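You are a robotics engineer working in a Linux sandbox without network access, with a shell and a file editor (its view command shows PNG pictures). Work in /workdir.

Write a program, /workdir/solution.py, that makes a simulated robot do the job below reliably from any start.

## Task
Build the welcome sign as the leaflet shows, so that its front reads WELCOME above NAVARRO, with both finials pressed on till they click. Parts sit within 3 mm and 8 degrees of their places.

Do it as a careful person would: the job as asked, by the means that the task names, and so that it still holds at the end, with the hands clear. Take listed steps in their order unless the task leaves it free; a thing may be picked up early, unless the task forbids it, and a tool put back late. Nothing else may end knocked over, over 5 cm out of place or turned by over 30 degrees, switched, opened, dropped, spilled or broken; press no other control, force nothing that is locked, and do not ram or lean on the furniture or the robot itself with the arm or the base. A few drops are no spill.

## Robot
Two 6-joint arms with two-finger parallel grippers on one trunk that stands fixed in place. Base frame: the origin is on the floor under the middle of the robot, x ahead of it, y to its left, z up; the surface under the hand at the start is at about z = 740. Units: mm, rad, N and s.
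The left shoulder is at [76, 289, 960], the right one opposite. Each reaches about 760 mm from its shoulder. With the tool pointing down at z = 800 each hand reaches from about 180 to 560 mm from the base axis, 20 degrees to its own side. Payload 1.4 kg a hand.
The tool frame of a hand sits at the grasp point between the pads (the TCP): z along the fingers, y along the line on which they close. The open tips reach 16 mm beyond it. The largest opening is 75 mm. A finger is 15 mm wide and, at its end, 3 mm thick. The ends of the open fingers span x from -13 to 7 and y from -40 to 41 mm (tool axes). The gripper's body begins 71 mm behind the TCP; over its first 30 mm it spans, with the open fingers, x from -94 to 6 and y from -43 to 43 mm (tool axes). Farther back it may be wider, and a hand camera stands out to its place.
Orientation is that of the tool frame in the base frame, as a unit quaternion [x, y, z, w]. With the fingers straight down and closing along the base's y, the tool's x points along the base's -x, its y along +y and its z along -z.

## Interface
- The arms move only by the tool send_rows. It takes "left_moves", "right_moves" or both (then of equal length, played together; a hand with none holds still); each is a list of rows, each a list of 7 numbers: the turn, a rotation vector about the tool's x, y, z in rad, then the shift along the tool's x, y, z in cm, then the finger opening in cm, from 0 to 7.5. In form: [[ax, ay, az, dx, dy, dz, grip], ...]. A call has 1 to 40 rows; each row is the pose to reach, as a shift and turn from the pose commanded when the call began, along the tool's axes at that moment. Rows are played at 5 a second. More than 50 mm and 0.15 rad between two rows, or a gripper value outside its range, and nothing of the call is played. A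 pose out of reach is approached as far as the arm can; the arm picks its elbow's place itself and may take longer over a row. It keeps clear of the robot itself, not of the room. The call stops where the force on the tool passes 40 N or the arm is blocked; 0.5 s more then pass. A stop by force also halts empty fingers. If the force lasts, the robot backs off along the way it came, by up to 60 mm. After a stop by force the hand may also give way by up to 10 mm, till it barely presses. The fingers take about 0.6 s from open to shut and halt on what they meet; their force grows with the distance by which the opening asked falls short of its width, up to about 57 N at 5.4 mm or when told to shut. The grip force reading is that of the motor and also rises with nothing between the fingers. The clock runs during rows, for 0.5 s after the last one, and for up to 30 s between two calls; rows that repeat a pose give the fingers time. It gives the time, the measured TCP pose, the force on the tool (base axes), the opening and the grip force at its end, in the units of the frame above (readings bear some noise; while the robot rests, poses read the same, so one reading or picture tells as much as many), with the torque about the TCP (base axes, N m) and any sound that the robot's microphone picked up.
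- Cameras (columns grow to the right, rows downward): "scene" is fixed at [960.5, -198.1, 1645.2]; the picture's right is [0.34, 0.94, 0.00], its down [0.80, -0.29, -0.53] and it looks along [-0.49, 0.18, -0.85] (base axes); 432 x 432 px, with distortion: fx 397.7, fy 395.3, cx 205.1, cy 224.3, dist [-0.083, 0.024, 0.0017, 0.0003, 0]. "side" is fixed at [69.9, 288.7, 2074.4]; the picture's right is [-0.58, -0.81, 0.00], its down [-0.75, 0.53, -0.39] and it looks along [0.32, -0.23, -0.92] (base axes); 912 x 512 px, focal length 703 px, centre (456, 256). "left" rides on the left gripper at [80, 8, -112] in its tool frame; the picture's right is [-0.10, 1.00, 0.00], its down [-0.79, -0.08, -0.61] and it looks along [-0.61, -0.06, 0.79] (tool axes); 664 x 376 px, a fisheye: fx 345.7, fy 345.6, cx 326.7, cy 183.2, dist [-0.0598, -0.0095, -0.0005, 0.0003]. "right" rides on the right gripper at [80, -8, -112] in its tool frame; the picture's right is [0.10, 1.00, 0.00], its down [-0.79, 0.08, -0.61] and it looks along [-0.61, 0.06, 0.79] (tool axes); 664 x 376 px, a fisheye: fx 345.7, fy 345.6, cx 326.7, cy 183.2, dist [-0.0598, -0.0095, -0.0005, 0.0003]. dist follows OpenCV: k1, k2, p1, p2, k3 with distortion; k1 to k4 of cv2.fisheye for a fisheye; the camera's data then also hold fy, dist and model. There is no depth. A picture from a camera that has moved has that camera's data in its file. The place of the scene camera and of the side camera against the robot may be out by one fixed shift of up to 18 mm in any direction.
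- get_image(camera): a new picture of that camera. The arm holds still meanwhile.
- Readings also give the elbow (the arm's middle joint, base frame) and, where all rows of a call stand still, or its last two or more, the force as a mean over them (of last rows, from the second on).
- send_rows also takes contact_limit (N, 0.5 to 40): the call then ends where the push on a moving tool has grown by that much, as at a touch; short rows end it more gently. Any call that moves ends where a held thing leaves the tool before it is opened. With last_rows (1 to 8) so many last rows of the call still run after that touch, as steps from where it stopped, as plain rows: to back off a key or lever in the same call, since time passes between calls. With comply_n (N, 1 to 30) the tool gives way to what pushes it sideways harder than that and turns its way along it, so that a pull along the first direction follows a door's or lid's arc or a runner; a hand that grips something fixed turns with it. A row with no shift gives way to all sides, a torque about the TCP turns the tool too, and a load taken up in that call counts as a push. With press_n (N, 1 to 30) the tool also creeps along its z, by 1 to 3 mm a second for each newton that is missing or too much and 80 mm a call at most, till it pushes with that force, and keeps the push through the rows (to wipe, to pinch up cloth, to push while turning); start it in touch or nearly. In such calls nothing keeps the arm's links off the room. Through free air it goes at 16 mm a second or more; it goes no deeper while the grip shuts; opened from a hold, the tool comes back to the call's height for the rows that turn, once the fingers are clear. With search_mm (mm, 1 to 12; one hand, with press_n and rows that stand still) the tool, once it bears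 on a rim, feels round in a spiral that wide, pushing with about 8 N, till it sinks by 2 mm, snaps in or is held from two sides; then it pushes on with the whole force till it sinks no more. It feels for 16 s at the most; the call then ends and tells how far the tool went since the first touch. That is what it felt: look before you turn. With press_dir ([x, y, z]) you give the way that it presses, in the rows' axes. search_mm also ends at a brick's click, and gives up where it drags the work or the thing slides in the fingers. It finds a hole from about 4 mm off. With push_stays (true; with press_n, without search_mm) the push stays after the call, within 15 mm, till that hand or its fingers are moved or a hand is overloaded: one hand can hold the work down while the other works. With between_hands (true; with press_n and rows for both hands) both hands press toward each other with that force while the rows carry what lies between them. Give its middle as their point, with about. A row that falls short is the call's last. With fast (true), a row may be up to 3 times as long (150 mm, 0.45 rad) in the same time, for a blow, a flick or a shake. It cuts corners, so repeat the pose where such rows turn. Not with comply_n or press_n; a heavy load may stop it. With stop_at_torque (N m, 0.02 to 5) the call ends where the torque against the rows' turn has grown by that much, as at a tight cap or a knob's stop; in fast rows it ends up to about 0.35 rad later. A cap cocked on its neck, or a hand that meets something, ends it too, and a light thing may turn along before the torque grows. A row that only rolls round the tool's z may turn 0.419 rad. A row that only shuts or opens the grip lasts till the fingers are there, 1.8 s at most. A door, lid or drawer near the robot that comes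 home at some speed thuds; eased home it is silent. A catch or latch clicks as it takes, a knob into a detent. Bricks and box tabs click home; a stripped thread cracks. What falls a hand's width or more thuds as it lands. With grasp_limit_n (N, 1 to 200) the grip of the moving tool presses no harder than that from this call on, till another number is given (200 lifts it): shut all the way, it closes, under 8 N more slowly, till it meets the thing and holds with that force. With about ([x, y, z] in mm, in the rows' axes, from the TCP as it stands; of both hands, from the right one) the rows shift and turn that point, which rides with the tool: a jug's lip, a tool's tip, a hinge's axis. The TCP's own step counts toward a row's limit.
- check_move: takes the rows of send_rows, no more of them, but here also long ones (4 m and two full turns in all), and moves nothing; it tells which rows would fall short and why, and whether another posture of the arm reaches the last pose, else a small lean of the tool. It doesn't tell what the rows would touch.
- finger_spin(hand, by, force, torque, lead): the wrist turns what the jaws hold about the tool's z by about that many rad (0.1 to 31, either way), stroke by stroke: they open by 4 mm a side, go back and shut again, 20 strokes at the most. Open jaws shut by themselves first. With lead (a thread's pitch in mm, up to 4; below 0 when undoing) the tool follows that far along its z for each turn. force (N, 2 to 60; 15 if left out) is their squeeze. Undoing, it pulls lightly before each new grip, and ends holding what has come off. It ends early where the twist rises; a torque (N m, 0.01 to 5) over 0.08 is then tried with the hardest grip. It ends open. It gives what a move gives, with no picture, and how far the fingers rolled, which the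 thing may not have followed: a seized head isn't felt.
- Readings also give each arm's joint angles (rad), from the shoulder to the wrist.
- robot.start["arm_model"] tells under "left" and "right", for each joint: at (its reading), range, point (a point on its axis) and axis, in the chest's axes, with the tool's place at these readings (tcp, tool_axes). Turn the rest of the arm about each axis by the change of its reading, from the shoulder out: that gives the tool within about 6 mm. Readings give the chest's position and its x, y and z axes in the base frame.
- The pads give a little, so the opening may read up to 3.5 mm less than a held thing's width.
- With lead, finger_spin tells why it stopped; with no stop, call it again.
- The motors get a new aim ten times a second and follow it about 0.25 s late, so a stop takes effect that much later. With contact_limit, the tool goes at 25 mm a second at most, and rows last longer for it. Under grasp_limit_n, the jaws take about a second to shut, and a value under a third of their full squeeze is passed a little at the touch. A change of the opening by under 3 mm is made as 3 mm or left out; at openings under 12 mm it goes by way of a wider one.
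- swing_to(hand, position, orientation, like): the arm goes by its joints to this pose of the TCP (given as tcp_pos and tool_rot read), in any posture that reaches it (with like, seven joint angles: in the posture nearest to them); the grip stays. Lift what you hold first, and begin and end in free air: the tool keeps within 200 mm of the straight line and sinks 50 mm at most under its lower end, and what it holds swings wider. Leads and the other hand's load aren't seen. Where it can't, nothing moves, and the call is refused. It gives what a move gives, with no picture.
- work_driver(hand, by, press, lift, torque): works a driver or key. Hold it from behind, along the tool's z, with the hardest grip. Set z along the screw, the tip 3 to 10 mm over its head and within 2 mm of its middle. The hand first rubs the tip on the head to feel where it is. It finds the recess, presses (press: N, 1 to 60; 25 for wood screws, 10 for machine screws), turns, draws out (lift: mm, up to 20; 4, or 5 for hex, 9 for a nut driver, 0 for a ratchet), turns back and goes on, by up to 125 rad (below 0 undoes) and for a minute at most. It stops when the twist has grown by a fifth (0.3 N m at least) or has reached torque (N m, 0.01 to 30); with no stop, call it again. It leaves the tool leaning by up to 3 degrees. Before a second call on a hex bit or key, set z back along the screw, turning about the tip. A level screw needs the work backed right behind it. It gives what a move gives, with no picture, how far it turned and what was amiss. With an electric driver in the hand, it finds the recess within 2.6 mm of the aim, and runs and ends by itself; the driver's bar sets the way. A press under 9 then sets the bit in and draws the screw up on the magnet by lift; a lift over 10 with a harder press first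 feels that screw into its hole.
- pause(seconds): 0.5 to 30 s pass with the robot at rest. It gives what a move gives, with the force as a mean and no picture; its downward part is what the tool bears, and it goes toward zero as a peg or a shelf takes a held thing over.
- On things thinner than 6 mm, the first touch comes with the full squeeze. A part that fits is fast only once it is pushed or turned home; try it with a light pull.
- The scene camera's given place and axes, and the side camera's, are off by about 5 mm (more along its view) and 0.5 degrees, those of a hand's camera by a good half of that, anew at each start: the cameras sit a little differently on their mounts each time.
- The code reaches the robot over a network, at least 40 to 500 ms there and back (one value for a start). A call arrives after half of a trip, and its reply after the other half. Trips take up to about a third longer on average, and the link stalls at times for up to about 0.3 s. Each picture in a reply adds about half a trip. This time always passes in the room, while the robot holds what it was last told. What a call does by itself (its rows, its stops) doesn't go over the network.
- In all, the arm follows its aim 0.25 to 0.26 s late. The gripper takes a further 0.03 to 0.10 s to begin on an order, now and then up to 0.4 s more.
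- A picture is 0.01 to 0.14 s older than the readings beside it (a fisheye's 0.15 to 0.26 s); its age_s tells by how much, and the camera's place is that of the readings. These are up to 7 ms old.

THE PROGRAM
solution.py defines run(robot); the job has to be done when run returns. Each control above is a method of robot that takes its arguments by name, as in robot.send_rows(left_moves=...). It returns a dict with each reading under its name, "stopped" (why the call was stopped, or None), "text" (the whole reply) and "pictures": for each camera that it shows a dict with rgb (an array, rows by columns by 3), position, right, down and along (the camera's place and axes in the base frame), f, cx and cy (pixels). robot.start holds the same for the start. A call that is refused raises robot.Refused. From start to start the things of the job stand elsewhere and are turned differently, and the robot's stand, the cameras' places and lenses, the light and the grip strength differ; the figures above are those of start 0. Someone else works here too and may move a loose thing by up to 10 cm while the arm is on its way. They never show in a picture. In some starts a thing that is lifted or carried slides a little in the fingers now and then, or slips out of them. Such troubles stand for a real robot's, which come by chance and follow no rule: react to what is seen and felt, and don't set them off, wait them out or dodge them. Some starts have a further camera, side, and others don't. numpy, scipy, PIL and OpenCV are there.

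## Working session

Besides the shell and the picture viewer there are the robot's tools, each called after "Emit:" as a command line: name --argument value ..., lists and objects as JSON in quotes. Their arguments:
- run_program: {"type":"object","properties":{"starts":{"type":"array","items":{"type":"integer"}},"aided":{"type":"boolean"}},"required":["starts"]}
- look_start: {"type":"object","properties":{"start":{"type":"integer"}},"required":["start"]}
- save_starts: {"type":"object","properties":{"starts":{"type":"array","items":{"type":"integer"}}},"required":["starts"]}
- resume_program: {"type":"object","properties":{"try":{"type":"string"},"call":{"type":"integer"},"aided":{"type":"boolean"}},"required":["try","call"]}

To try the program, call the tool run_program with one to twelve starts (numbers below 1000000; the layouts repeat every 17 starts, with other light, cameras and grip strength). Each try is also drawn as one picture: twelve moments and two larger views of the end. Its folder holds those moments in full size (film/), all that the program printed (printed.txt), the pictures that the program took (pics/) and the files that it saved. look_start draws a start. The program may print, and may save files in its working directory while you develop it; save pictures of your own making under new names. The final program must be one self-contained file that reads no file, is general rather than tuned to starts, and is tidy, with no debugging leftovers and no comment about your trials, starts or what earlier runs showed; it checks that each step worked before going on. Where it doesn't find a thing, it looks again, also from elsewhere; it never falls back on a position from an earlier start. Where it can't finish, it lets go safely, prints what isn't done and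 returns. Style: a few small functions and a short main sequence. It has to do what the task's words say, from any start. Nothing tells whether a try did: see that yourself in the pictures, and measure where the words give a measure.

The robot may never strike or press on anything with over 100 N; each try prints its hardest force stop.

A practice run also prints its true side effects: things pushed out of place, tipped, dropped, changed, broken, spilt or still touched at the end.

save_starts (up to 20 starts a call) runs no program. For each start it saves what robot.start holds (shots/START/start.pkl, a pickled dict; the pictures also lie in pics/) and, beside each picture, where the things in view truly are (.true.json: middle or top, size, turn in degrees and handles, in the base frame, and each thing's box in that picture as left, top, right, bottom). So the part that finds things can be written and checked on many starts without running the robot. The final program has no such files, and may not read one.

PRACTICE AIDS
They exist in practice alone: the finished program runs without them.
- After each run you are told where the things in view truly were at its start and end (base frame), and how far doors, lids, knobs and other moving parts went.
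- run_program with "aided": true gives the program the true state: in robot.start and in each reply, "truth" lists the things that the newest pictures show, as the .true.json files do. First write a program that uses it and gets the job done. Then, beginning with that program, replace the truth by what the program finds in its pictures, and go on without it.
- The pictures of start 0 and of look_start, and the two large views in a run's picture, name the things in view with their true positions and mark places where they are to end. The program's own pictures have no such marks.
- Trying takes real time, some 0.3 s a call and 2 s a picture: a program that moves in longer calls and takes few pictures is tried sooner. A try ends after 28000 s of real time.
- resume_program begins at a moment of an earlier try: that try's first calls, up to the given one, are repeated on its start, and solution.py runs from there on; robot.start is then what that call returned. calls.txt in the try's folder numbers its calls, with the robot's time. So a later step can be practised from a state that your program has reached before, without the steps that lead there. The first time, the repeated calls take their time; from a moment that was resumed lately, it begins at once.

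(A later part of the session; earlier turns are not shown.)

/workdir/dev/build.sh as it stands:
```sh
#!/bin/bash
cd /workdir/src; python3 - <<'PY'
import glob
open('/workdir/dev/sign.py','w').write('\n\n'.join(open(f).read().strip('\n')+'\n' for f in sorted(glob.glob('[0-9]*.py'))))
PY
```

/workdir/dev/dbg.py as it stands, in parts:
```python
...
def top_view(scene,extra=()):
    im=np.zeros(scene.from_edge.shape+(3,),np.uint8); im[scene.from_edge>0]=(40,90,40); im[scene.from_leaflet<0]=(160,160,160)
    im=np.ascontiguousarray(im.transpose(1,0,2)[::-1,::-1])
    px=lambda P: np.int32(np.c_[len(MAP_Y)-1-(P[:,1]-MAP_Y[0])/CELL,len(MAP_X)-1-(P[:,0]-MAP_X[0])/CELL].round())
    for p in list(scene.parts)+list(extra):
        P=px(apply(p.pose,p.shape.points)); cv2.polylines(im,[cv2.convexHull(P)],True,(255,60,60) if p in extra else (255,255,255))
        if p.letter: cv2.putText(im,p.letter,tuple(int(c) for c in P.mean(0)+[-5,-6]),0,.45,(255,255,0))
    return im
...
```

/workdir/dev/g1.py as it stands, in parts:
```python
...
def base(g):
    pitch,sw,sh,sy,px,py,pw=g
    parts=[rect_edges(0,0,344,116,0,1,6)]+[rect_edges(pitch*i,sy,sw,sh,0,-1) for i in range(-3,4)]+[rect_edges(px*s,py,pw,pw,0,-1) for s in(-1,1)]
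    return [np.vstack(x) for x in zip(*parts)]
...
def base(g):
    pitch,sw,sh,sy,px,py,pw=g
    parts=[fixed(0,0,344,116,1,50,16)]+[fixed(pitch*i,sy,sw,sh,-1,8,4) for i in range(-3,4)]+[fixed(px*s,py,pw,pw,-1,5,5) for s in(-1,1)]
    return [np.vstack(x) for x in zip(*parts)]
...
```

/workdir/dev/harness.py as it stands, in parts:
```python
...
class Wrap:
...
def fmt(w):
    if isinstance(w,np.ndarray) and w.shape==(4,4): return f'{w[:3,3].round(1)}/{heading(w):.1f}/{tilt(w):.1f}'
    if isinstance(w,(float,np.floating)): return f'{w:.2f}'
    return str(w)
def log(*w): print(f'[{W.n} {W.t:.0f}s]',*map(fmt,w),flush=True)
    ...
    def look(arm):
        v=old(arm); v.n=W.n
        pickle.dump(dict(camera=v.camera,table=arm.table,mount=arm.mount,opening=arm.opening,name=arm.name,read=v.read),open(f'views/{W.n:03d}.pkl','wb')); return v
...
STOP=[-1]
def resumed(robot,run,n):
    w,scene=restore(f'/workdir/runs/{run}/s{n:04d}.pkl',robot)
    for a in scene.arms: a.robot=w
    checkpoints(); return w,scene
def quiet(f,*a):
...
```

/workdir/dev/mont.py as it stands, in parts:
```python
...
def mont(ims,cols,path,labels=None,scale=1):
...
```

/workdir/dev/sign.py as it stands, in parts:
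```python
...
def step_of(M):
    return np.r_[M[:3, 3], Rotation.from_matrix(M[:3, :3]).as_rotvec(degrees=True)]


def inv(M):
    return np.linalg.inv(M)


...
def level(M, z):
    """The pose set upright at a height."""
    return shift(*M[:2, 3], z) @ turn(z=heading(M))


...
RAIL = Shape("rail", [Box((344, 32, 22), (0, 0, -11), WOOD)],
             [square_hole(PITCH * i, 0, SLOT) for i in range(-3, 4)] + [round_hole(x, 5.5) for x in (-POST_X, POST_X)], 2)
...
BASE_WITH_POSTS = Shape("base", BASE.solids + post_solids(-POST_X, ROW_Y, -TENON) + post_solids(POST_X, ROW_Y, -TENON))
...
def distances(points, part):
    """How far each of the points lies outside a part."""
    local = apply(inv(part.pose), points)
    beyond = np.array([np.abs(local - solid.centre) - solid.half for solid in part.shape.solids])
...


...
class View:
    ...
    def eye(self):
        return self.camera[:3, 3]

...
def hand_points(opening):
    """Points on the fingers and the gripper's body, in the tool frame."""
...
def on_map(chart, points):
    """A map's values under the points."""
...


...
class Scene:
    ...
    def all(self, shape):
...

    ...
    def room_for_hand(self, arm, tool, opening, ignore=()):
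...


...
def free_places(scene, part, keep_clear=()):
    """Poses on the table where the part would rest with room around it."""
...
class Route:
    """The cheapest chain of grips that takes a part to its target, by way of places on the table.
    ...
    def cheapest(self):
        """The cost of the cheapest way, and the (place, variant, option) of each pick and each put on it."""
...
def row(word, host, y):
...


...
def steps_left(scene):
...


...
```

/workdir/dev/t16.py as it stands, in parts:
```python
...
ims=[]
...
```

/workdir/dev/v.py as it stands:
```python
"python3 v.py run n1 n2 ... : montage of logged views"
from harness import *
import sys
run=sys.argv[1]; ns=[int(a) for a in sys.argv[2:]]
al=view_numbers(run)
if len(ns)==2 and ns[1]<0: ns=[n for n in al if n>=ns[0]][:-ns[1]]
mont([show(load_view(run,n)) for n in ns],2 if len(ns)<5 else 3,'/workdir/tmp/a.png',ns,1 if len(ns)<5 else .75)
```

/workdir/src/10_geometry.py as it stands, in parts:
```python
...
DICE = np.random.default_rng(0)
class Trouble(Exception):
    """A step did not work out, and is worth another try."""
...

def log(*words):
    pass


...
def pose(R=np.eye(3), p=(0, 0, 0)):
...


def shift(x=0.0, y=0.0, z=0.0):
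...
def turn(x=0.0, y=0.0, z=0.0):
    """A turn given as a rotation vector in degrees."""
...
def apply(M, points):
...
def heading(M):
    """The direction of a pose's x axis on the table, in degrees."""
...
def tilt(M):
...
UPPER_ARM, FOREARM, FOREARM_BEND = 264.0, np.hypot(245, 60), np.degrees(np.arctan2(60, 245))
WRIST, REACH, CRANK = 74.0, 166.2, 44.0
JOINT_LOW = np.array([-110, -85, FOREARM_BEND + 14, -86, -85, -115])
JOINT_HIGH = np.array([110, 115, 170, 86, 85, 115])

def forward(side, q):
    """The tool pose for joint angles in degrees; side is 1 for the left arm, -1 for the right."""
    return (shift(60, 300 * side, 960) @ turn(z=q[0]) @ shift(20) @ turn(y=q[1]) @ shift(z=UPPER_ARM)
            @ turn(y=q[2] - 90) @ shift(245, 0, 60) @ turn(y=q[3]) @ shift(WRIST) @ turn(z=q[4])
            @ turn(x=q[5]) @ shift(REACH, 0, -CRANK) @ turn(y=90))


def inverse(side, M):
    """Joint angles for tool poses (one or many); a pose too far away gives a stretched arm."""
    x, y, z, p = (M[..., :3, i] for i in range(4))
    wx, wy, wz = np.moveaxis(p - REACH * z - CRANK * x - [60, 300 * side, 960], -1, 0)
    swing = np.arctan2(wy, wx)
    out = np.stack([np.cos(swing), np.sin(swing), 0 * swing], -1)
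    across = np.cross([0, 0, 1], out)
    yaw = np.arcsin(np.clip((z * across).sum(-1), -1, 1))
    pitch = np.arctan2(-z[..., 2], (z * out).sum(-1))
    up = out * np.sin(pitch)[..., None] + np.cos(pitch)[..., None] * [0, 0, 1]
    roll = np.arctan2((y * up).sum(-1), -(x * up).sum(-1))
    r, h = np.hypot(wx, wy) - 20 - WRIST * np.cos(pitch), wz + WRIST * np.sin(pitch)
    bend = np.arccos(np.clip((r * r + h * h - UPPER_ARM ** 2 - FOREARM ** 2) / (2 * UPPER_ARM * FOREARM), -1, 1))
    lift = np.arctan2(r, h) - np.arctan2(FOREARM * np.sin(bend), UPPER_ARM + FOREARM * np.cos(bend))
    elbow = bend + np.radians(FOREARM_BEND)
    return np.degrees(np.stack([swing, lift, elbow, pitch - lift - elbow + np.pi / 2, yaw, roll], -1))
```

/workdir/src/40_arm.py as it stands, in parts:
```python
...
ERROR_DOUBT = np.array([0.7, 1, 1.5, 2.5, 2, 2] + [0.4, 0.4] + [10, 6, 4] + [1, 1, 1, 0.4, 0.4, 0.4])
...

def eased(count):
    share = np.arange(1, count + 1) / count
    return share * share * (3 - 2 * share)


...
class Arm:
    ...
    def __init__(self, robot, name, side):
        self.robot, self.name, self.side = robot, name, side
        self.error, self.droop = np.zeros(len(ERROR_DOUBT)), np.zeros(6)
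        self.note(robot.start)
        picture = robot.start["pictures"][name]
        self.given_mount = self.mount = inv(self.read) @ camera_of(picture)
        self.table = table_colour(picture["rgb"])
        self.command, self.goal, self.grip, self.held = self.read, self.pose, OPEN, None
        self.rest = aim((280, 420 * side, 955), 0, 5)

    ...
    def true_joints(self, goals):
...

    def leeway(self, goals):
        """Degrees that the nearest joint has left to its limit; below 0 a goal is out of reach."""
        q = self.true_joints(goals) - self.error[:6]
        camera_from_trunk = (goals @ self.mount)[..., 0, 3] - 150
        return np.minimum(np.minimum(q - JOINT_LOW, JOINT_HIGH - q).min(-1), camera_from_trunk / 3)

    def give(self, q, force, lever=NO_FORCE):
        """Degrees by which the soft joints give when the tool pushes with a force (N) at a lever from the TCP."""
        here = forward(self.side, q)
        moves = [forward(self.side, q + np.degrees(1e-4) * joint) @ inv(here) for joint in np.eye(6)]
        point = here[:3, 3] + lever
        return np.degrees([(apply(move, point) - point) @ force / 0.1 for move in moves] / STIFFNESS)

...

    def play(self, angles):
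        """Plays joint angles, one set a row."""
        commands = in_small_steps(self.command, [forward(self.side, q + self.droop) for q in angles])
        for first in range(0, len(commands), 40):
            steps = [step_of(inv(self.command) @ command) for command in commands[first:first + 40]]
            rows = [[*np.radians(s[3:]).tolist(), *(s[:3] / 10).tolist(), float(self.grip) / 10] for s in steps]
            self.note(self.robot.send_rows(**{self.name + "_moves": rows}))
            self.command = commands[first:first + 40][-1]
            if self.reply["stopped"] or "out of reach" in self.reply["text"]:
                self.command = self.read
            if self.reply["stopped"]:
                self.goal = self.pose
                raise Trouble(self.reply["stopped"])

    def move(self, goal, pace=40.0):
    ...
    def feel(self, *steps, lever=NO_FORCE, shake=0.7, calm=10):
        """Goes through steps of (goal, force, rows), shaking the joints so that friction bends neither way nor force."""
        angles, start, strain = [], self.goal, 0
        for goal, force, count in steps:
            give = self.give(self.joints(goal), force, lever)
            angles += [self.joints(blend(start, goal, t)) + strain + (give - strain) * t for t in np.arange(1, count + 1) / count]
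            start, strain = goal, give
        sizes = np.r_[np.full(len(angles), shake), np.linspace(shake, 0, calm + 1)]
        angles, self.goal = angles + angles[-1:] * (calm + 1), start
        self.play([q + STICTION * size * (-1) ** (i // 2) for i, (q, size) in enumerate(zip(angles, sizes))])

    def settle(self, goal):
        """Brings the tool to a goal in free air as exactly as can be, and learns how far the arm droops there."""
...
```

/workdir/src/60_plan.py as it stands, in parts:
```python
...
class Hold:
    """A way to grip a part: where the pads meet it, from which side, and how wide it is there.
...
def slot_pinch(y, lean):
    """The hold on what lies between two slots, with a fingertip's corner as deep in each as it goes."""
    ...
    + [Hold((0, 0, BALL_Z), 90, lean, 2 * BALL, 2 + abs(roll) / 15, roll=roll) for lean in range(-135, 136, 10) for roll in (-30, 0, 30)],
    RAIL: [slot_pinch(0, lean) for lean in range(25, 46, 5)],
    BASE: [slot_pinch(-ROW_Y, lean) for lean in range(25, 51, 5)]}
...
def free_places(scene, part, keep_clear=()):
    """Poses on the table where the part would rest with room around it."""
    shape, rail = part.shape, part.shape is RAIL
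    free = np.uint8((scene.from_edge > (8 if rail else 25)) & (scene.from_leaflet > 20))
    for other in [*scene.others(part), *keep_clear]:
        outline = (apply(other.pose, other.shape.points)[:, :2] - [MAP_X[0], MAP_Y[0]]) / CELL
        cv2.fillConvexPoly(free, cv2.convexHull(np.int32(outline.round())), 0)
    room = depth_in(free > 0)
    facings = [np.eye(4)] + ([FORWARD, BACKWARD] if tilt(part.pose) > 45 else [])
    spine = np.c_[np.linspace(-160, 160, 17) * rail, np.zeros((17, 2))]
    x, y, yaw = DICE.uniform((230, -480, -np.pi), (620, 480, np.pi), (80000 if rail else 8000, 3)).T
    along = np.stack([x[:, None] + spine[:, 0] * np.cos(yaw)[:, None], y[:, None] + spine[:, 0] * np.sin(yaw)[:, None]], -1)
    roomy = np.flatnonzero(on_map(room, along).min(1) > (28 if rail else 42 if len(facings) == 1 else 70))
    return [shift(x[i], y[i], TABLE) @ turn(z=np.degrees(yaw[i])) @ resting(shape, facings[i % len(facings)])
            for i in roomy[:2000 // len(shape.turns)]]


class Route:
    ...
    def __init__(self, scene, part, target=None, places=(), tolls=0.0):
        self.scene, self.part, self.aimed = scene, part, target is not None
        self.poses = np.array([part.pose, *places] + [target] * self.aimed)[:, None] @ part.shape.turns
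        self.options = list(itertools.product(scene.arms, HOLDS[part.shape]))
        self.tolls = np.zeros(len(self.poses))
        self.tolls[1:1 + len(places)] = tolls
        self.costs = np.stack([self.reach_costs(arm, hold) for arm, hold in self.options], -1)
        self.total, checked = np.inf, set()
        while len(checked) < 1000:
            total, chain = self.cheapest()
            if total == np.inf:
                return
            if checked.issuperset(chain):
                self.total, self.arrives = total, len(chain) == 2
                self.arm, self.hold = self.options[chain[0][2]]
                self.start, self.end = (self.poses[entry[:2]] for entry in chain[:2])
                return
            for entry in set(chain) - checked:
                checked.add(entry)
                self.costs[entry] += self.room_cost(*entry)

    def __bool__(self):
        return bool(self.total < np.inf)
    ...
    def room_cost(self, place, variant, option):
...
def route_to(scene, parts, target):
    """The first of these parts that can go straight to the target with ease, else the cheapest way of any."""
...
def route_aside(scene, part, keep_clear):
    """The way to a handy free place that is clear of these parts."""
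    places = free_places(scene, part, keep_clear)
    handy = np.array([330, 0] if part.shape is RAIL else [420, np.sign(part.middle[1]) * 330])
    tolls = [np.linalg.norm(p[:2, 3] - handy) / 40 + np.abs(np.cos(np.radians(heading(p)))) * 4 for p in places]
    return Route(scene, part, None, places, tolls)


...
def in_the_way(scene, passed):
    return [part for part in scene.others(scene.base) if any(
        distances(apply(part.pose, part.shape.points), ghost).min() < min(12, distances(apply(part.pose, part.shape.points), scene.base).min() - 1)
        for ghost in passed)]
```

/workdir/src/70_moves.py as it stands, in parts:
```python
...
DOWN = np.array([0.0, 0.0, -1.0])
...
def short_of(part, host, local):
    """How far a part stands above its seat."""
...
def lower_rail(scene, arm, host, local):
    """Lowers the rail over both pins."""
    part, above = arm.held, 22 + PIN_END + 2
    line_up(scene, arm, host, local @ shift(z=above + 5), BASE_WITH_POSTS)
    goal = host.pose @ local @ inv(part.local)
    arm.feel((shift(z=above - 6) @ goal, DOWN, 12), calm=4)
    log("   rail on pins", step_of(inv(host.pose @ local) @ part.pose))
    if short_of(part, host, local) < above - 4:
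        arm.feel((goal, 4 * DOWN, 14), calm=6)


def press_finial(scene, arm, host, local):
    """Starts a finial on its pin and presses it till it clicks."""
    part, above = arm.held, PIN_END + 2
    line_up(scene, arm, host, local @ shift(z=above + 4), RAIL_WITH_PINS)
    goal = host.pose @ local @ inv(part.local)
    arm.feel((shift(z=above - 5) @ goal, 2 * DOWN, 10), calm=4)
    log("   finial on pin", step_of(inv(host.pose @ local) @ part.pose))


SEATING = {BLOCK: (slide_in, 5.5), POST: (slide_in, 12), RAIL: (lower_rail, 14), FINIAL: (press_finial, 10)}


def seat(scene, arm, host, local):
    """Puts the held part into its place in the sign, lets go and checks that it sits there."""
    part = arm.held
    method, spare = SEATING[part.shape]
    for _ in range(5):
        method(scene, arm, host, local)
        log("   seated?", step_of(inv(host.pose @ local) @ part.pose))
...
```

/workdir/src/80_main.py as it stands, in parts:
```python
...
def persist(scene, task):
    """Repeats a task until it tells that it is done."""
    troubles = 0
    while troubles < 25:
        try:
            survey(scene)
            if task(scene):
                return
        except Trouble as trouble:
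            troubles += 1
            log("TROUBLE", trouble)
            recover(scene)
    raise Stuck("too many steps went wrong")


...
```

View /workdir/runs/018_start4/film.png

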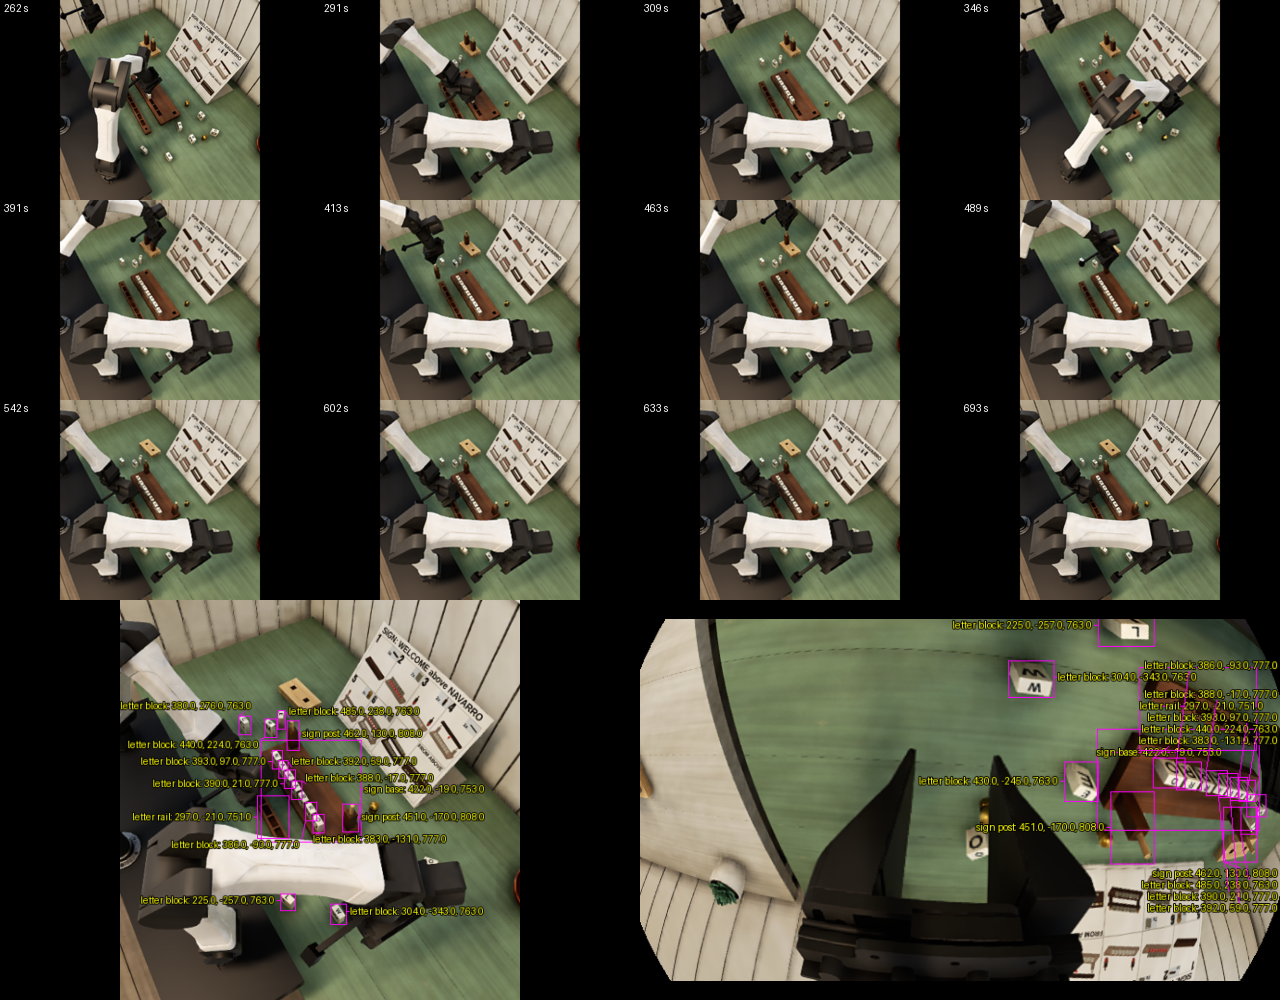

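```bash
cd /workdir; python3 - <<'E'
p='src/10_geometry.py'; s=open(p).read()
a=s.index('def forward'); b=s.index('def inverse')
s=s[:a]+'''def hinge(axis, degrees):
    """Turns about the x, y or z axis (0, 1 or 2), for one angle or many."""
    i, j, angle = (axis + 1) % 3, (axis + 2) % 3, np.radians(degrees)
    M = np.zeros(np.shape(angle) + (4, 4))
    M[..., i, i] = M[..., j, j] = np.cos(angle)
    M[..., j, i], M[..., i, j], M[..., axis, axis], M[..., 3, 3] = np.sin(angle), -np.sin(angle), 1, 1
    return M


LINKS = ((2, shift(20)), (1, shift(z=UPPER_ARM) @ turn(y=-90)), (1, shift(245, 0, 60)), (1, shift(WRIST)),
         (2, np.eye(4)), (0, shift(REACH, 0, -CRANK) @ turn(y=90)))


def forward(side, q):
    """Tool poses for joint angles in degrees (one set or many); side is 1 for the left arm, -1 for the right."""
    M = shift(60, 300 * side, 960)
    for joint, (axis, link) in enumerate(LINKS):
        M = M @ hinge(axis, q[..., joint]) @ link
    return M


'''+s[b:]
open(p,'w').write(s)

p='src/40_arm.py'; s=open(p).read()
a=s.index('    def leeway'); b=s.index('    def give')
s=s[:a]+'''    def leeway(self, goals):
        """Degrees that the nearest joint has left to its limit; below 0 a goal is out of reach or too near the robot."""
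        q = self.true_joints(goals) - self.error[:6]
        apart = np.minimum(from_robot(forward(self.side, q), self.given_mount), from_robot(goals, self.mount) + 8)
        return np.minimum(np.minimum(q - JOINT_LOW, JOINT_HIGH - q).min(-1), apart - 2)

'''+s[b:]
s=s.replace('''def eased(count)''','''def from_robot(tools, mount):
    """The room that the hand and its camera have to the robot's stand and shoulders."""
    x, y, z = np.moveaxis((tools @ mount)[..., :3, 3], -1, 0)
    from_stand = np.hypot(np.maximum(x - 160, 0), np.maximum(z - 843, 0)) - 30
    return np.min([from_stand, np.hypot(x - 60, np.abs(y) - 300) - 110, tools[..., 0, 3] - 192], axis=0)


def eased(count)''')
s=s.replace('''            if self.reply["stopped"] or "out of reach" in self.reply["text"]:
                self.command = self.read
            if self.reply["stopped"]:
                self.goal = self.pose
                raise Trouble(self.reply["stopped"])
''','''            if self.reply["stopped"] or "out of reach" in self.reply["text"]:
                short, self.command = np.linalg.norm((self.command - self.read)[:3, 3]), self.read
                if self.reply["stopped"] or short > 12:
                    self.goal = self.pose
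                    raise Trouble(self.reply["stopped"] or f"the {self.name} arm fell short of its goal")
''')
open(p,'w').write(s)

p='src/60_plan.py'; s=open(p).read()
s=s.replace('''    RAIL: [slot_pinch(0, lean) for lean in range(25, 46, 5)],''','''    RAIL: [slot_pinch(0, lean) for lean in range(25, 46, 5)] + [Hold((0, 0, -8), 0, lean, 32, 3) for lean in range(-10, 41, 10)],''')
s=s.replace('''    x, y, yaw = DICE.uniform((230, -480, -np.pi), (620, 480, np.pi), (80000 if rail else 8000, 3)).T
''','''    x, y, yaw = DICE.uniform((230, -480, -np.pi), (620, 480, np.pi), (40000 if rail else 8000, 3)).T
    if rail:  # there is mostly a strip of room in front of the base
        x[::10], y[::10], _ = apply(scene.base.pose, DICE.uniform((-120, -220, 0), (120, -80, 0), (4000, 3))).T
        yaw[::10] = np.radians(DICE.normal(heading(scene.base.pose), 5, 4000))
''')
s=s.replace("(28 if rail else 42","(27 if rail else 42")
s=s.replace("handy = np.array([330, 0] if","handy = np.array([350, 0] if")
open(p,'w').write(s)
E
dev/build.sh; cd dev; cat t17.py; cat > t24.py <<'E'
from harness import *
n,scene=pickle.load(open('/workdir/runs/018_start4/s0247.pkl','rb'))
shape,letter,host,local=steps_left(scene)[0]
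t=time.time(); r=route_to(scene,scene.all(RAIL),scene.base.pose@local); print(time.time()-t,r.total,r.arm.name,fmt(r.start),fmt(r.end),r.hold.width,180-tilt(r.start@r.hold.grip),r.arrives)
E
python3 t24.py
```

```text
"dry run of the planner"
from harness import *
import sys
ims=[]
def desc(r): return f"{r.part}:{r.arm.name[0]}{180-tilt(r.start@r.hold.grip):.0f}"+("" if r.arrives and r.aimed else f">({r.end[0,3]:.0f},{r.end[1,3]:.0f},{heading(r.end):.0f})")
for k in sys.argv[1:]:
    scene=pickle.load(open(f'/workdir/tmp/scene{k}.pkl','rb')); out=[]; t=time.time()
    passed=base_move(scene); ims.append(top_view(scene,passed[-1:]))
    while True:
        passed=base_move(scene); w=in_the_way(scene,passed)
        r=next(filter(None,(route_aside(scene,p,passed) for p in w)),None)
        if r: out.append(desc(r)); r.part.put(r.end); continue
        if passed and not w:
            r=Route(scene,scene.base,passed[-1].pose)
            if r: out.append(desc(r)+fmt(r.end)); scene.base.put(r.end)
            else: out.append('NO DRAG')
        elif w: out.append('BLOCKED')
        break
    ims.append(top_view(scene))
    for shape,letter,host,local in STEPS:
        host=scene.all(host)[0]
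        for _ in range(5):
            loose=sorted((p for p in scene.all(shape) if p.letter==letter and not p.host),key=lambda p:-p.middle[1])
            r=loose and route_to(scene,loose,host.pose@local)
            if not r: out.append(f'STUCK {shape.name}{letter}[{len(loose)}]'); break
            out.append(desc(r)); r.part.put(r.end,host if r.arrives else None)
            if r.arrives: break
    print(k,f'{time.time()-t:.1f}s',' '.join(out).replace('letter ',''))
mont(ims,2,'/workdir/tmp/a.png',scale=.7)Traceback (most recent call last):
  File "/workdir/dev/t24.py", line 4, in <module>
    t=time.time(); r=route_to(scene,scene.all(RAIL),scene.base.pose@local); print(time.time()-t,r.total,r.arm.name,fmt(r.start),fmt(r.end),r.hold.width,180-tilt(r.start@r.hold.grip),r.arrives)
                                                                                                        ^^^^^
AttributeError: 'Route' object has no attribute 'arm'
```

```bash
cd /workdir/dev; cat > t24.py <<'E'
from harness import *
n,scene=pickle.load(open('/workdir/runs/018_start4/s0247.pkl','rb'))
shape,letter,host,local=steps_left(scene)[0]
rail=scene.all(RAIL)[0]
P=free_places(scene,rail); print(len(P), np.array([[*p[:2,3],heading(p)] for p in P])[:12])
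for arm in scene.arms:
  for x in (297,320,330,340,350):
    print(arm.name,x,[round(arm.leeway(shift(x-297)@rail.pose@h.grip)) for h in HOLDS[RAIL]],[round(arm.leeway(shift(x-297)@rail.pose@turn(z=180)@h.grip)) for h in HOLDS[RAIL][5:]])
  print([round(arm.leeway(scene.base.pose@local@h.grip)) for h in HOLDS[RAIL][:5]])
  print([round(scene.room_for_hand(arm,rail.pose@h.grip,h.opening,[rail])) for h in HOLDS[RAIL]])
mont([top_view(scene)],1,'/workdir/tmp/a.png')
E
python3 t24.py
```

```text
1000 [[ 244.78   42.17  -91.23]
 [ 262.77  319.34  103.36]
 [ 326.73  -81.04  -88.42]
 [ 401.75  436.41   -0.04]
 [ 236.15   21.72  -93.57]
 [ 566.82  461.95  164.6 ]
 [ 388.54  393.56 -164.5 ]
 [ 304.82  104.15  -95.31]
 [ 420.65  457.4    99.25]
 [ 230.54   30.67  -89.66]
 [ 384.27  393.85   22.1 ]
 [ 452.84 -473.85   98.15]]
left 297 [-16, -22, -27, -30, -32, 24, 37, 50, 60, 54, 46] [-14, -17, -21, -25, -30, -35]
left 320 [6, 1, -4, -8, -10, 22, 35, 47, 59, 59, 51] [-12, -15, -18, -23, -27, -33]
left 330 [16, 10, 6, 2, 0, 20, 34, 46, 58, 61, 53] [-11, -14, -17, -22, -26, -32]
left 340 [26, 20, 16, 12, 10, 19, 33, 45, 57, 61, 52] [-10, -13, -16, -21, -26, -31]
left 350 [36, 30, 26, 22, 20, 17, 31, 44, 55, 61, 52] [-9, -12, -15, -20, -25, -30]
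[36, 44, 52, 60, 58]
[14, 14, 13, 13, 13, 5, 6, 5, 4, 3, 2]
right 297 [-28, -32, -32, -32, -32, -22, -25, -28, -32, -36, -41] [36, 49, 58, 50, 40, 32]
right 320 [-5, -10, -15, -18, -21, -19, -22, -26, -30, -34, -39] [34, 47, 60, 54, 45, 37]
right 330 [6, 0, -5, -8, -10, -18, -21, -25, -29, -33, -38] [33, 46, 59, 56, 47, 39]
right 340 [16, 10, 6, 2, 0, -17, -20, -23, -28, -32, -37] [31, 45, 58, 58, 49, 42]
right 350 [26, 20, 16, 12, 10, -16, -19, -22, -27, -31, -36] [30, 44, 56, 61, 52, 44]
[44, 52, 59, 57, 53]
[14, 14, 13, 13, 13, 5, 6, 5, 4, 3, 2]
```

```bash
cd /workdir/dev; cat >> t24.py <<'E'
r=Route(scene,rail,scene.base.pose@local,P,0.)
print(r.costs[0].round(1)); print(r.costs[-1].round(1)); fin=[i for i,(a,h) in enumerate(r.options) if h.final]; print(np.isfinite(r.costs[1:-1][:,:,fin]).any((1,2)).sum())
arm=scene.arms[0]
for h in HOLDS[RAIL][:5]: 
    tool=scene.base.pose@local@h.grip
    pts=apply(tool,np.vstack([hand_points(round(h.width)), apply(arm.mount, CAMERA_POINTS)]))
    print([(str(p),round(distances(pts,p).min())) for p in scene.parts if distances(pts,p).min()<10], (on_map(scene.from_leaflet, pts) + 0.25 * (pts[:,2]-740)).min())
E
python3 t24.py | tail -14
```

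```text
right 340 [16, 10, 6, 2, 0, -17, -20, -23, -28, -32, -37] [31, 45, 58, 58, 49, 42]
right 350 [26, 20, 16, 12, 10, -16, -19, -22, -27, -31, -36] [30, 44, 56, 61, 52, 44]
[44, 52, 59, 57, 53]
[14, 14, 13, 13, 13, 5, 6, 5, 4, 3, 2]
[[inf inf inf inf inf 7.2 6.5 7.3 8.1 8.7 inf inf inf inf inf inf inf inf inf inf inf inf]
 [inf inf inf inf inf inf inf inf inf inf inf inf inf inf inf inf 7.2 6.5 7.4 8.2 8.7 inf]]
[[0.5 0.  0.5 1.  1.5 inf inf inf inf inf inf 0.5 0.  0.5 1.  1.5 inf inf inf inf inf inf]
 [inf inf inf inf inf inf inf inf inf inf inf inf inf inf inf inf inf inf inf inf inf inf]]
516
[] 183.13138592136457
[] 194.06746754516388
[] 198.2621619265478
[] 196.47022970528158
[] 196.71973176406044
```

```bash
cd /workdir/dev; cat >> t24.py <<'E'
print(r.total, r.cheapest())
for i in range(3):
    t=time.time(); r=route_to(scene,scene.all(RAIL),scene.base.pose@local); print(time.time()-t,r.total,r.cheapest(), fmt(r.end) if r else None)
E
python3 t24.py | tail -4
```

```text
inf (np.float64(40.300260066986084), [(np.int64(0), np.int64(0), np.int64(7)), (np.int64(657), np.int64(0), np.int64(7)), (np.int64(657), np.int64(1), np.int64(1)), (1001, np.int64(0), np.int64(1))])
3.1863434314727783 inf (np.float64(42.12320355947561), [(np.int64(0), np.int64(0), np.int64(7)), (np.int64(304), np.int64(0), np.int64(7)), (np.int64(304), np.int64(1), np.int64(1)), (1001, np.int64(0), np.int64(1))]) None
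3.307771921157837 inf (np.float64(42.16145331115483), [(np.int64(0), np.int64(0), np.int64(5)), (np.int64(7), np.int64(0), np.int64(5)), (np.int64(7), np.int64(0), np.int64(1)), (1001, np.int64(0), np.int64(1))]) None
3.28446102142334 inf (np.float64(42.2165925524613), [(np.int64(0), np.int64(0), np.int64(5)), (np.int64(391), np.int64(0), np.int64(5)), (np.int64(391), np.int64(1), np.int64(1)), (1001, np.int64(0), np.int64(1))]) None
```

```bash
cd /workdir; python3 - <<'E'
p='src/60_plan.py'; s=open(p).read()
s=s.replace('''                self.costs[entry] += self.room_cost(*entry)
''','''                self.costs[entry] += self.room_cost(*entry)
            self.costs[tuple(zip(*checked))] -= 0.03  # in time, what is known to work wins over what might
''')
open(p,'w').write(s)
E
dev/build.sh; cd dev; python3 t24.py | tail -3 | cut -c1-30,190-; python3 t16.py 0 1 3 4 5 6 | cut -c1-100; python3 t17.py 0 1 3 4 5 6
```

```text
0.5279817581176758 36.22541967nt64(1)), (1001, np.int64(0), np.int64(1))]) [336.2  98.9 762. ]/-94.9/0.0
0.47730493545532227 36.8399973int64(1)), (1001, np.int64(0), np.int64(1))]) [333.9  64.6 762. ]/-97.7/0.0
0.5352976322174072 36.9388196364(1)), (1001, np.int64(0), np.int64(1))]) [335.4  90.  762. ]/-97.0/0.0
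0 [] 14 holder [606.2 287.  740.3]/-104.7/0.3; post [617.8 320.9 749.3]/-105.6/0.6; post [599.9 252.
1 ['letter'] 13 holder [618.  380.5 740.5]/-91.2/0.4; post [620.5 415.6 749.3]/-89.8/0.4; post [619.
3 [] 14 holder [556.2 215.3 740.2]/-97.9/0.4; post [559.7 252.2 749.2]/-97.7/0.6; post [547.3 183.5 
4 ['letter'] 12 holder [592.3 306.7 740.5]/-86.3/0.4; post [590.4 342.  749.5]/-84.8/0.6; post [592.
5 [] 14 holder [780.7 373.9 740.2]/-61.7/0.3; post [764.3 400.8 749.2]/-63.1/0.3; post [800.3 341.3 
6 [] 14 holder [716.3 375.5 740.5]/-65.9/0.1; post [702.8 407.9 749.6]/-64.3/0.1; post [732.2 343.9 
0 5.1s O:r25>(425,-325,-96) base:l30[460.   0. 766.]/-90.0/0.0 N:l25 A:l25 V:l25 A:r25 R:l25 R:r25 O:r25 post:l20>(333,186,-131) post:r25 post:l25 rail:l30 finial:r20>(337,-117,-35) finial:l20 finial:r30 W:r25>(352,-157,-129) W:l25 E:l25 L:r30 C:l25 O:r25 M:l30>(359,147,-56) M:r25 E:r25
1 5.9s rail:l30>(348,-6,-89) base:l30[440.   0. 766.]/-90.0/0.0 N:l25 A:l25 STUCK letterV[0] A:r25 R:l20 R:r30>(592,-226,-136) R:r25 O:r35 post:l25>(313,209,-178) post:r25 post:l25 rail:l30 finial:r25>(314,-161,-138) finial:l20 finial:r55>(572,-119,-20) finial:r20 W:r25>(327,-120,-133) W:l25 E:l25 L:r25 C:l25 O:r25 M:l35 E:r30>(474,-255,-135) E:r25
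3 4.4s base:l30[440. -40. 766.]/-100.0/0.0 N:l25 A:l25 V:l15 A:r25 R:l25 R:r25 O:r25 post:l20>(371,151,-138) post:r20 post:l20 rail:l25 finial:r35 finial:r25 W:r25>(312,-192,-154) W:l25 E:l25 L:r20 C:l30>(266,136,169) C:l25 O:r25 M:l25>(353,193,-26) M:r25 E:r15>(263,-264,3) E:r25
4 2.7s N:l25 A:l25 V:l15>(290,290,-175) V:l25 A:r25 R:l25 R:r25 O:r25 post:l20>(335,197,-116) post:r25 post:l20 rail:l0>(335,49,-98) rail:l30 finial:r35 finial:r20 STUCK letterW[0] E:l25 STUCK letterL[0] C:l25 O:r25 M:l35 E:r25
5 9.5s rail:l30>(343,16,-96) rail:l30>(342,37,-94) rail:l30>(346,33,-96) rail:l30>(344,16,-96) rail:l30>(340,13,-95) C:l25>(387,316,-96) base:l30[440.  40. 766.]/-90.0/0.0 N:l25 A:l25 V:l25 A:r25 R:l25 R:r45>(602,-188,-113) R:r25 O:r25 post:l70>(552,-9,-45) post:r25 post:l70>(599,318,-111) post:l20 rail:l30 finial:r30>(387,-223,-156) finial:l35 finial:r30 W:r25>(381,-182,-129) W:l25 E:l25 L:r35 C:l25 O:r25 M:l35 E:r30
6 5.6s rail:l30>(351,-3,-90) base:l30[440.  80. 766.]/-90.0/0.0 N:l25 A:l25 V:l25 A:r25 R:l25 R:r25 O:r25 post:l45>(608,417,-64) post:l25 post:l60>(609,295,-92) post:l20 rail:l30 finial:r20>(324,10,-28) finial:l20 finial:r25 W:r25>(390,-167,-133) W:l25 E:l25 L:r25>(380,-176,-149) L:l25 C:l15 O:r25 M:l25 E:r25
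```

```bash
cd /workdir; sed -i 's/< min(12, distances(apply(part.pose/< min(7, distances(apply(part.pose/' src/60_plan.py; dev/build.sh; cat > solution.py <<'E'
import sys; sys.path.insert(0,'/workdir/dev')
from harness import *
def run(robot):
    w,scene=resumed(robot,'018_start4',247); STOP[0]=9
    quiet(sign.persist,scene,sign.advance)
E
sed -i 's/while troubles < 25:/while troubles < LIMIT[0]:/' src/80_main.py; sed -i 's/^def log(\*words):/LIMIT = [3]\n\n\ndef log(*words):/' src/10_geometry.py; dev/build.sh
```

```text
(no output)
```

Emit:
resume_program --try "018_start4" --call 247

```text
start 4: the program ran to its end; ended at 587 s after 35 calls; force stops 0; side effects: none; picture: runs/020_start4/film.png
truly, at the start (base frame, mm): sign base middle [425.0, -18.0, 753.0], turned -93.0 degrees; sign post middle [585.0, 338.0, 808.0], turned -86.0 degrees; sign post middle [590.0, 268.0, 808.0], turned -86.0 degrees; letter rail middle [297.0, -21.0, 751.0], turned -94.0 degrees; letter block middle [304.0, -343.0, 763.0], turned -89.0 degrees; letter block middle [485.0, 238.0, 763.0], turned -127.0 degrees; letter block middle [225.0, -257.0, 763.0], turned -74.0 degrees; letter block middle [380.0, 276.0, 763.0], turned -86.0 degrees; letter block middle [557.0, -255.0, 763.0], turned -88.0 degrees; letter block middle [440.0, 224.0, 763.0], turned -78.0 degrees; letter block middle [430.0, -245.0, 763.0], turned -109.0 degrees; letter block middle [426.0, 348.0, 763.0], turned -118.0 degrees; letter block middle [479.0, -278.0, 763.0], turned -80.0 degrees; letter block middle [271.0, 289.0, 763.0], turned -83.0 degrees; letter block middle [554.0, 184.0, 763.0], turned -67.0 degrees; letter block middle [445.0, -329.0, 763.0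], turned -94.0 degrees
truly, at the end (base frame, mm): sign base middle [422.0, -19.0, 753.0], turned -92.0 degrees; sign post middle [463.0, 130.0, 808.0], turned -92.0 degrees; sign post middle [450.0, -170.0, 808.0], turned 178.0 degrees; letter rail middle [457.0, -20.0, 843.0], turned 88.0 degrees; letter block middle [304.0, -343.0, 763.0], turned -89.0 degrees; letter block middle [485.0, 238.0, 763.0], turned -127.0 degrees; letter block middle [225.0, -257.0, 763.0], turned -74.0 degrees; letter block middle [380.0, 276.0, 763.0], turned -86.0 degrees; letter block middle [383.0, -131.0, 777.0], turned -92.0 degrees; letter block middle [440.0, 224.0, 763.0], turned -78.0 degrees; letter block middle [430.0, -245.0, 763.0], turned -109.0 degrees; letter block middle [393.0, 97.0, 777.0], turned -92.0 degrees; letter block middle [388.0, -17.0, 777.0], turned -94.0 degrees; letter block middle [390.0, 21.0, 777.0], turned -93.0 degrees; letter block middle [392.0, 59.0, 777.0], turned -94.0 degrees; letter block middle [386.0, -93.0, 777.0], turned -93.0 degrees
[282 586s] == advance 9
STUCK stop for dev
```

```bash
cd /workdir; cat runs/020_start4/log.txt | cut -c1-150; cd dev; python3 v.py 020_start4 247 -9
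```

```text
[247 0s] == advance 10
[247 0s] take rail left [297.4 -16.7 761.3]/-94.2/0.6 lean 0.64 to [262.8 101.8 762. ]/-118.4/0.0 False
[249 505s]    settled [-1.24  0.74 -0.65] [-0.04  0.07 -0.35  0.02  0.05 -0.  ]
[250 505s]    sight rail [ 4.59  2.34  2.49  0.04 -0.89  0.1 ] 0.96 0.97 197
[251 509s]    at grip [-0.8   2.4  -5.32 -0.28 -0.09 -0.1 ]
[252 510s]    gripped 31.60 [-0.52  1.86 -3.97 -0.36 -0.16  0.06]
[254 512s]    sight rail [ 1.27 -0.15  0.71  0.1  -0.45  0.17] 0.97 0.98 112
[256 515s]    sight rail [-0.08 -0.01  0.16  0.04  0.09 -0.03] 0.90 0.91 111
[257 518s]    settled [ 1.28 -0.45  1.64] [-0.03  0.1  -0.28  0.09 -0.11 -0.16]
[258 521s]    sunk -0.83
[261 527s] == advance 10
[261 527s] take rail right [262.3  99.  762. ]/61.7/0.6 lean 29.94 to [459.3 -17.6 854.2]/-92.5/0.0 True
[264 544s]    settled [-0.76 -1.25 -1.09] [-0.08 -0.15  0.01 -0.3   0.16 -0.06]
[265 544s]    sight rail [ 5.37  2.7   3.24  0.58 -1.03  0.48] 0.98 0.98 401
[266 548s]    at grip [-0.34 -1.04 -0.15  0.12  0.15 -0.19]
[267 549s]    gripped 41.90 [-0.24  0.41  0.34  0.08  0.16  0.08]
[269 550s]    sight rail [ 0.16 -0.82  0.09  0.28  0.04  0.13] 0.96 0.95 354
[272 562s]    sight base [ 2.35  3.5   0.25  0.28 -0.24 -0.43] 0.87 0.83 241
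[272 562s]    sight rail [ 0.01  0.03 -0.   -0.2  -0.03 -0.02] 0.94 0.95 382
[272 562s]    miss [-0.38 -6.56  5.97 -1.37 -0.1   0.76]
[273 566s]    settled [2.86 1.61 5.76] [-0.07 -0.08  0.09 -0.17  0.12 -0.17]
[274 569s]    settled [1.51 1.37 1.48] [-0.1  -0.23 -0.52 -0.01  0.08 -0.23]
[275 572s]    settled [-0.91  0.66 -0.64] [-0.04 -0.38 -0.39 -0.5  -0.07 -0.21]
[276 572s]    sight base [-0.39 -0.56  0.38  0.32 -0.26  0.01] 0.86 0.83 235
[276 572s]    sight rail [-0.01  0.04 -0.01  0.17  0.01 -0.02] 0.93 0.93 381
[276 572s]    miss [ 1.11  0.98  0.31 -0.05  0.29 -0.03]
[277 576s]    rail on pins [ 0.73 -1.95 26.92 -0.53 -0.29  0.37]
[278 581s]    seated? [-1.23 -2.24 -1.02 -0.29 -0.04  0.31]
[282 586s]    sight base [-0.76 -0.64  0.08 -0.01 -0.03  0.46] 0.98 0.98 53
[282 586s]    sight rail [-0.02  0.4   0.44  0.34  0.02 -0.03] 0.93 0.92 389
[282 586s]    sits rail [-0.02  0.4   0.44  0.34  0.02 -0.03]
[282 586s] == advance 9
STUCK stop for dev
```

View /workdir/tmp/a.png

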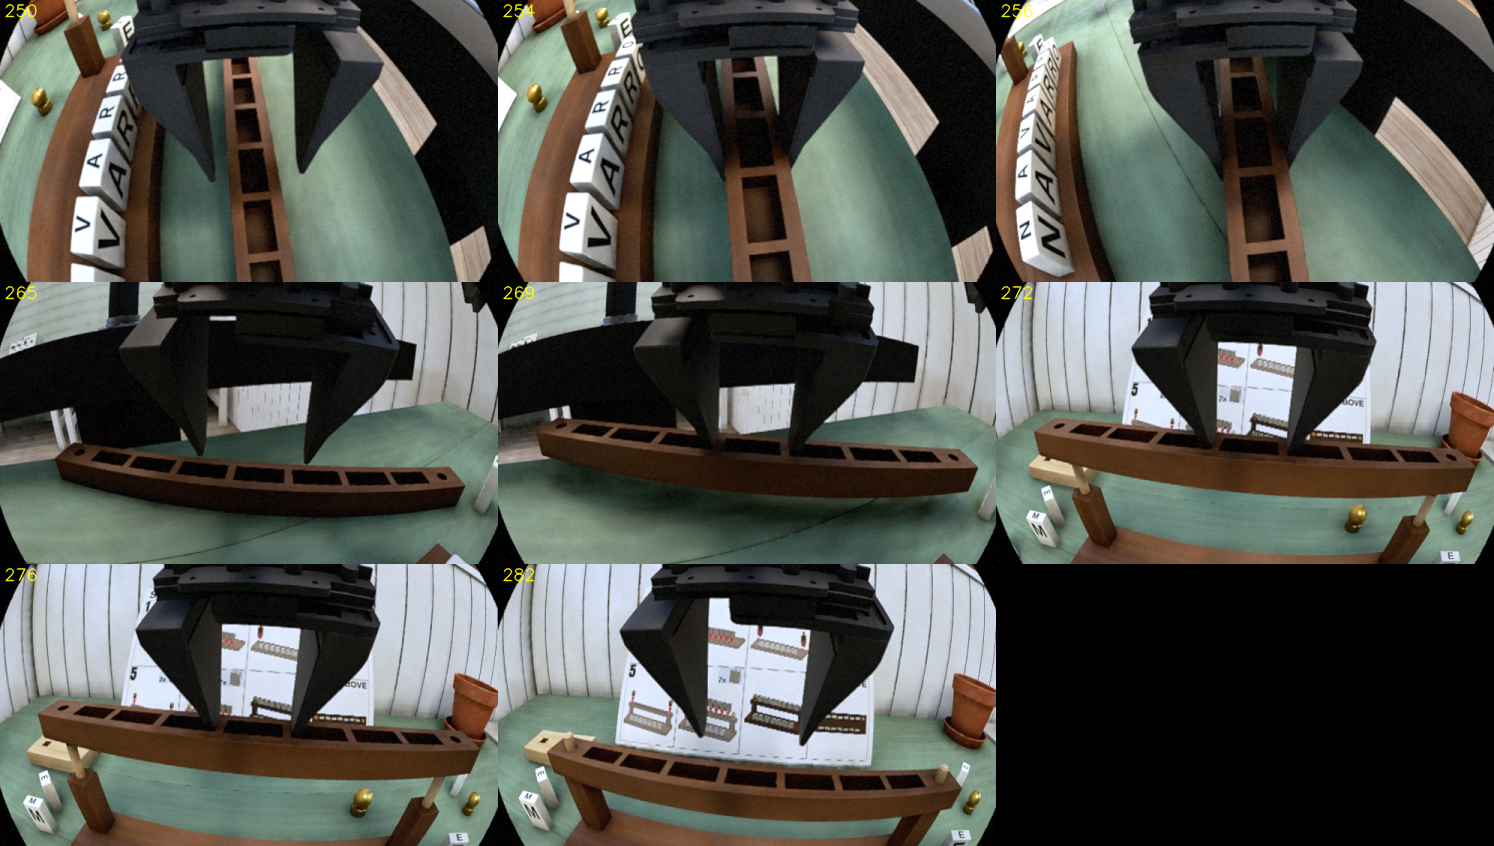

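```bash
cd /workdir; python3 - <<'E'
p='src/40_arm.py'; s=open(p).read()
s=s.replace("self.error, self.droop = np.zeros(len(ERROR_DOUBT)), np.zeros(6)","self.error, self.droop, self.strain = np.zeros(len(ERROR_DOUBT)), np.zeros(6), 0")
s=s.replace('''    def play(self, angles):
        """Plays joint angles, one set a row."""
''','''    def play(self, angles):
        """Plays joint angles, one set a row."""
        self.strain = 0
''')
s=s.replace("angles, start, strain = [], self.goal, 0","angles, start, strain = [], self.goal, self.strain")
s=s.replace('''enumerate(zip(angles, sizes))])
''','''enumerate(zip(angles, sizes))])
        self.strain = strain
''')
open(p,'w').write(s)
p='src/70_moves.py'; s=open(p).read()
s=s.replace("local @ shift(z=above + 5), BASE_WITH_POSTS","local @ shift(z=above + 8), BASE_WITH_POSTS")
s=s.replace('''    log("   finial on pin", step_of(inv(host.pose @ local) @ part.pose))
''','''    log("   finial on pin", step_of(inv(host.pose @ local) @ part.pose))
    if short_of(part, host, local) > above - 3:
        return
    for force in (5, 10, 16, 22, 28, 34):
        arm.feel((level(part.pose, part.pose[2, 3]) @ inv(part.local), force * DOWN, 5), shake=0.4, calm=3)
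        log("   pressed", force, step_of(inv(host.pose @ local) @ part.pose), arm.reply[arm.name + "_ft_force"], arm.opening)
        arm.look()
        if "click" in arm.reply["text"]:
            log(arm.reply["text"][-300:])
            break
    arm.feel((arm.pose, 2 * DOWN, 6), shake=0.4, calm=3)
''')
open(p,'w').write(s)
p='dev/harness.py'; s=open(p).read()
s=s.replace("    for a in scene.arms: a.robot=w\n","    for a in scene.arms: a.robot=w; a.strain=getattr(a,'strain',0)\n")
open(p,'w').write(s)
E
dev/build.sh; cat > solution.py <<'E'
import sys; sys.path.insert(0,'/workdir/dev')
from harness import *
def run(robot):
    w,scene=resumed(robot,'020_start4',282); STOP[0]=7
    quiet(sign.persist,scene,sign.advance)
E
```

```text
(no output)
```

Emit:
resume_program --try "020_start4" --call 282

```text
start 4: the program ran to its end; ended at 848 s after 168 calls; force stops 0; side effects: none; picture: runs/021_start4/film.png
truly, at the start (base frame, mm): sign base middle [425.0, -18.0, 753.0], turned -93.0 degrees; sign post middle [585.0, 338.0, 808.0], turned -86.0 degrees; sign post middle [590.0, 268.0, 808.0], turned -86.0 degrees; letter rail middle [297.0, -21.0, 751.0], turned -94.0 degrees; letter block middle [304.0, -343.0, 763.0], turned -89.0 degrees; letter block middle [485.0, 238.0, 763.0], turned -127.0 degrees; letter block middle [225.0, -257.0, 763.0], turned -74.0 degrees; letter block middle [380.0, 276.0, 763.0], turned -86.0 degrees; letter block middle [557.0, -255.0, 763.0], turned -88.0 degrees; letter block middle [440.0, 224.0, 763.0], turned -78.0 degrees; letter block middle [430.0, -245.0, 763.0], turned -109.0 degrees; letter block middle [426.0, 348.0, 763.0], turned -118.0 degrees; letter block middle [479.0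, -278.0, 763.0], turned -80.0 degrees; letter block middle [271.0, 289.0, 763.0], turned -83.0 degrees; letter block middle [554.0, 184.0, 763.0], turned -67.0 degrees; letter block middle [445.0, -329.0, 763.0], turned -94.0 degrees
truly, at the end (base frame, mm): sign base middle [422.0, -19.0, 753.0], turned -92.0 degrees; sign post middle [463.0, 130.0, 808.0], turned -92.0 degrees; sign post middle [450.0, -170.0, 808.0], turned 178.0 degrees; letter rail middle [457.0, -19.0, 843.0], turned 87.0 degrees; letter block middle [304.0, -343.0, 763.0], turned -89.0 degrees; letter block middle [485.0, 238.0, 763.0], turned -127.0 degrees; letter block middle [225.0, -257.0, 763.0], turned -74.0 degrees; letter block middle [380.0, 276.0, 763.0], turned -86.0 degrees; letter block middle [383.0, -131.0, 777.0], turned -92.0 degrees; letter block middle [440.0, 224.0, 763.0], turned -78.0 degrees; letter block middle [430.0, -245.0, 763.0], turned -109.0 degrees; letter block middle [393.0, 97.0, 777.0], turned -92.0 degrees; letter block middle [388.0, -17.0, 777.0], turned -94.0 degrees; letter block middle [390.0, 21.0, 777.0], turned -93.0 degrees; letter block middle [392.0, 59.0, 777.0], turned -94.0 degrees; letter block middle [386.0, -93.0, 777.0], turned -93.0 degrees
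[309 648s] TROUBLE stopped in row 9 (right hand): the arm was blocked; the commanded pose is now the measured one
[323 676s] TROUBLE the finial is not where it was
[449] send_rows stopped=None {'stops so far': 1}
STUCK could not find every finial
```

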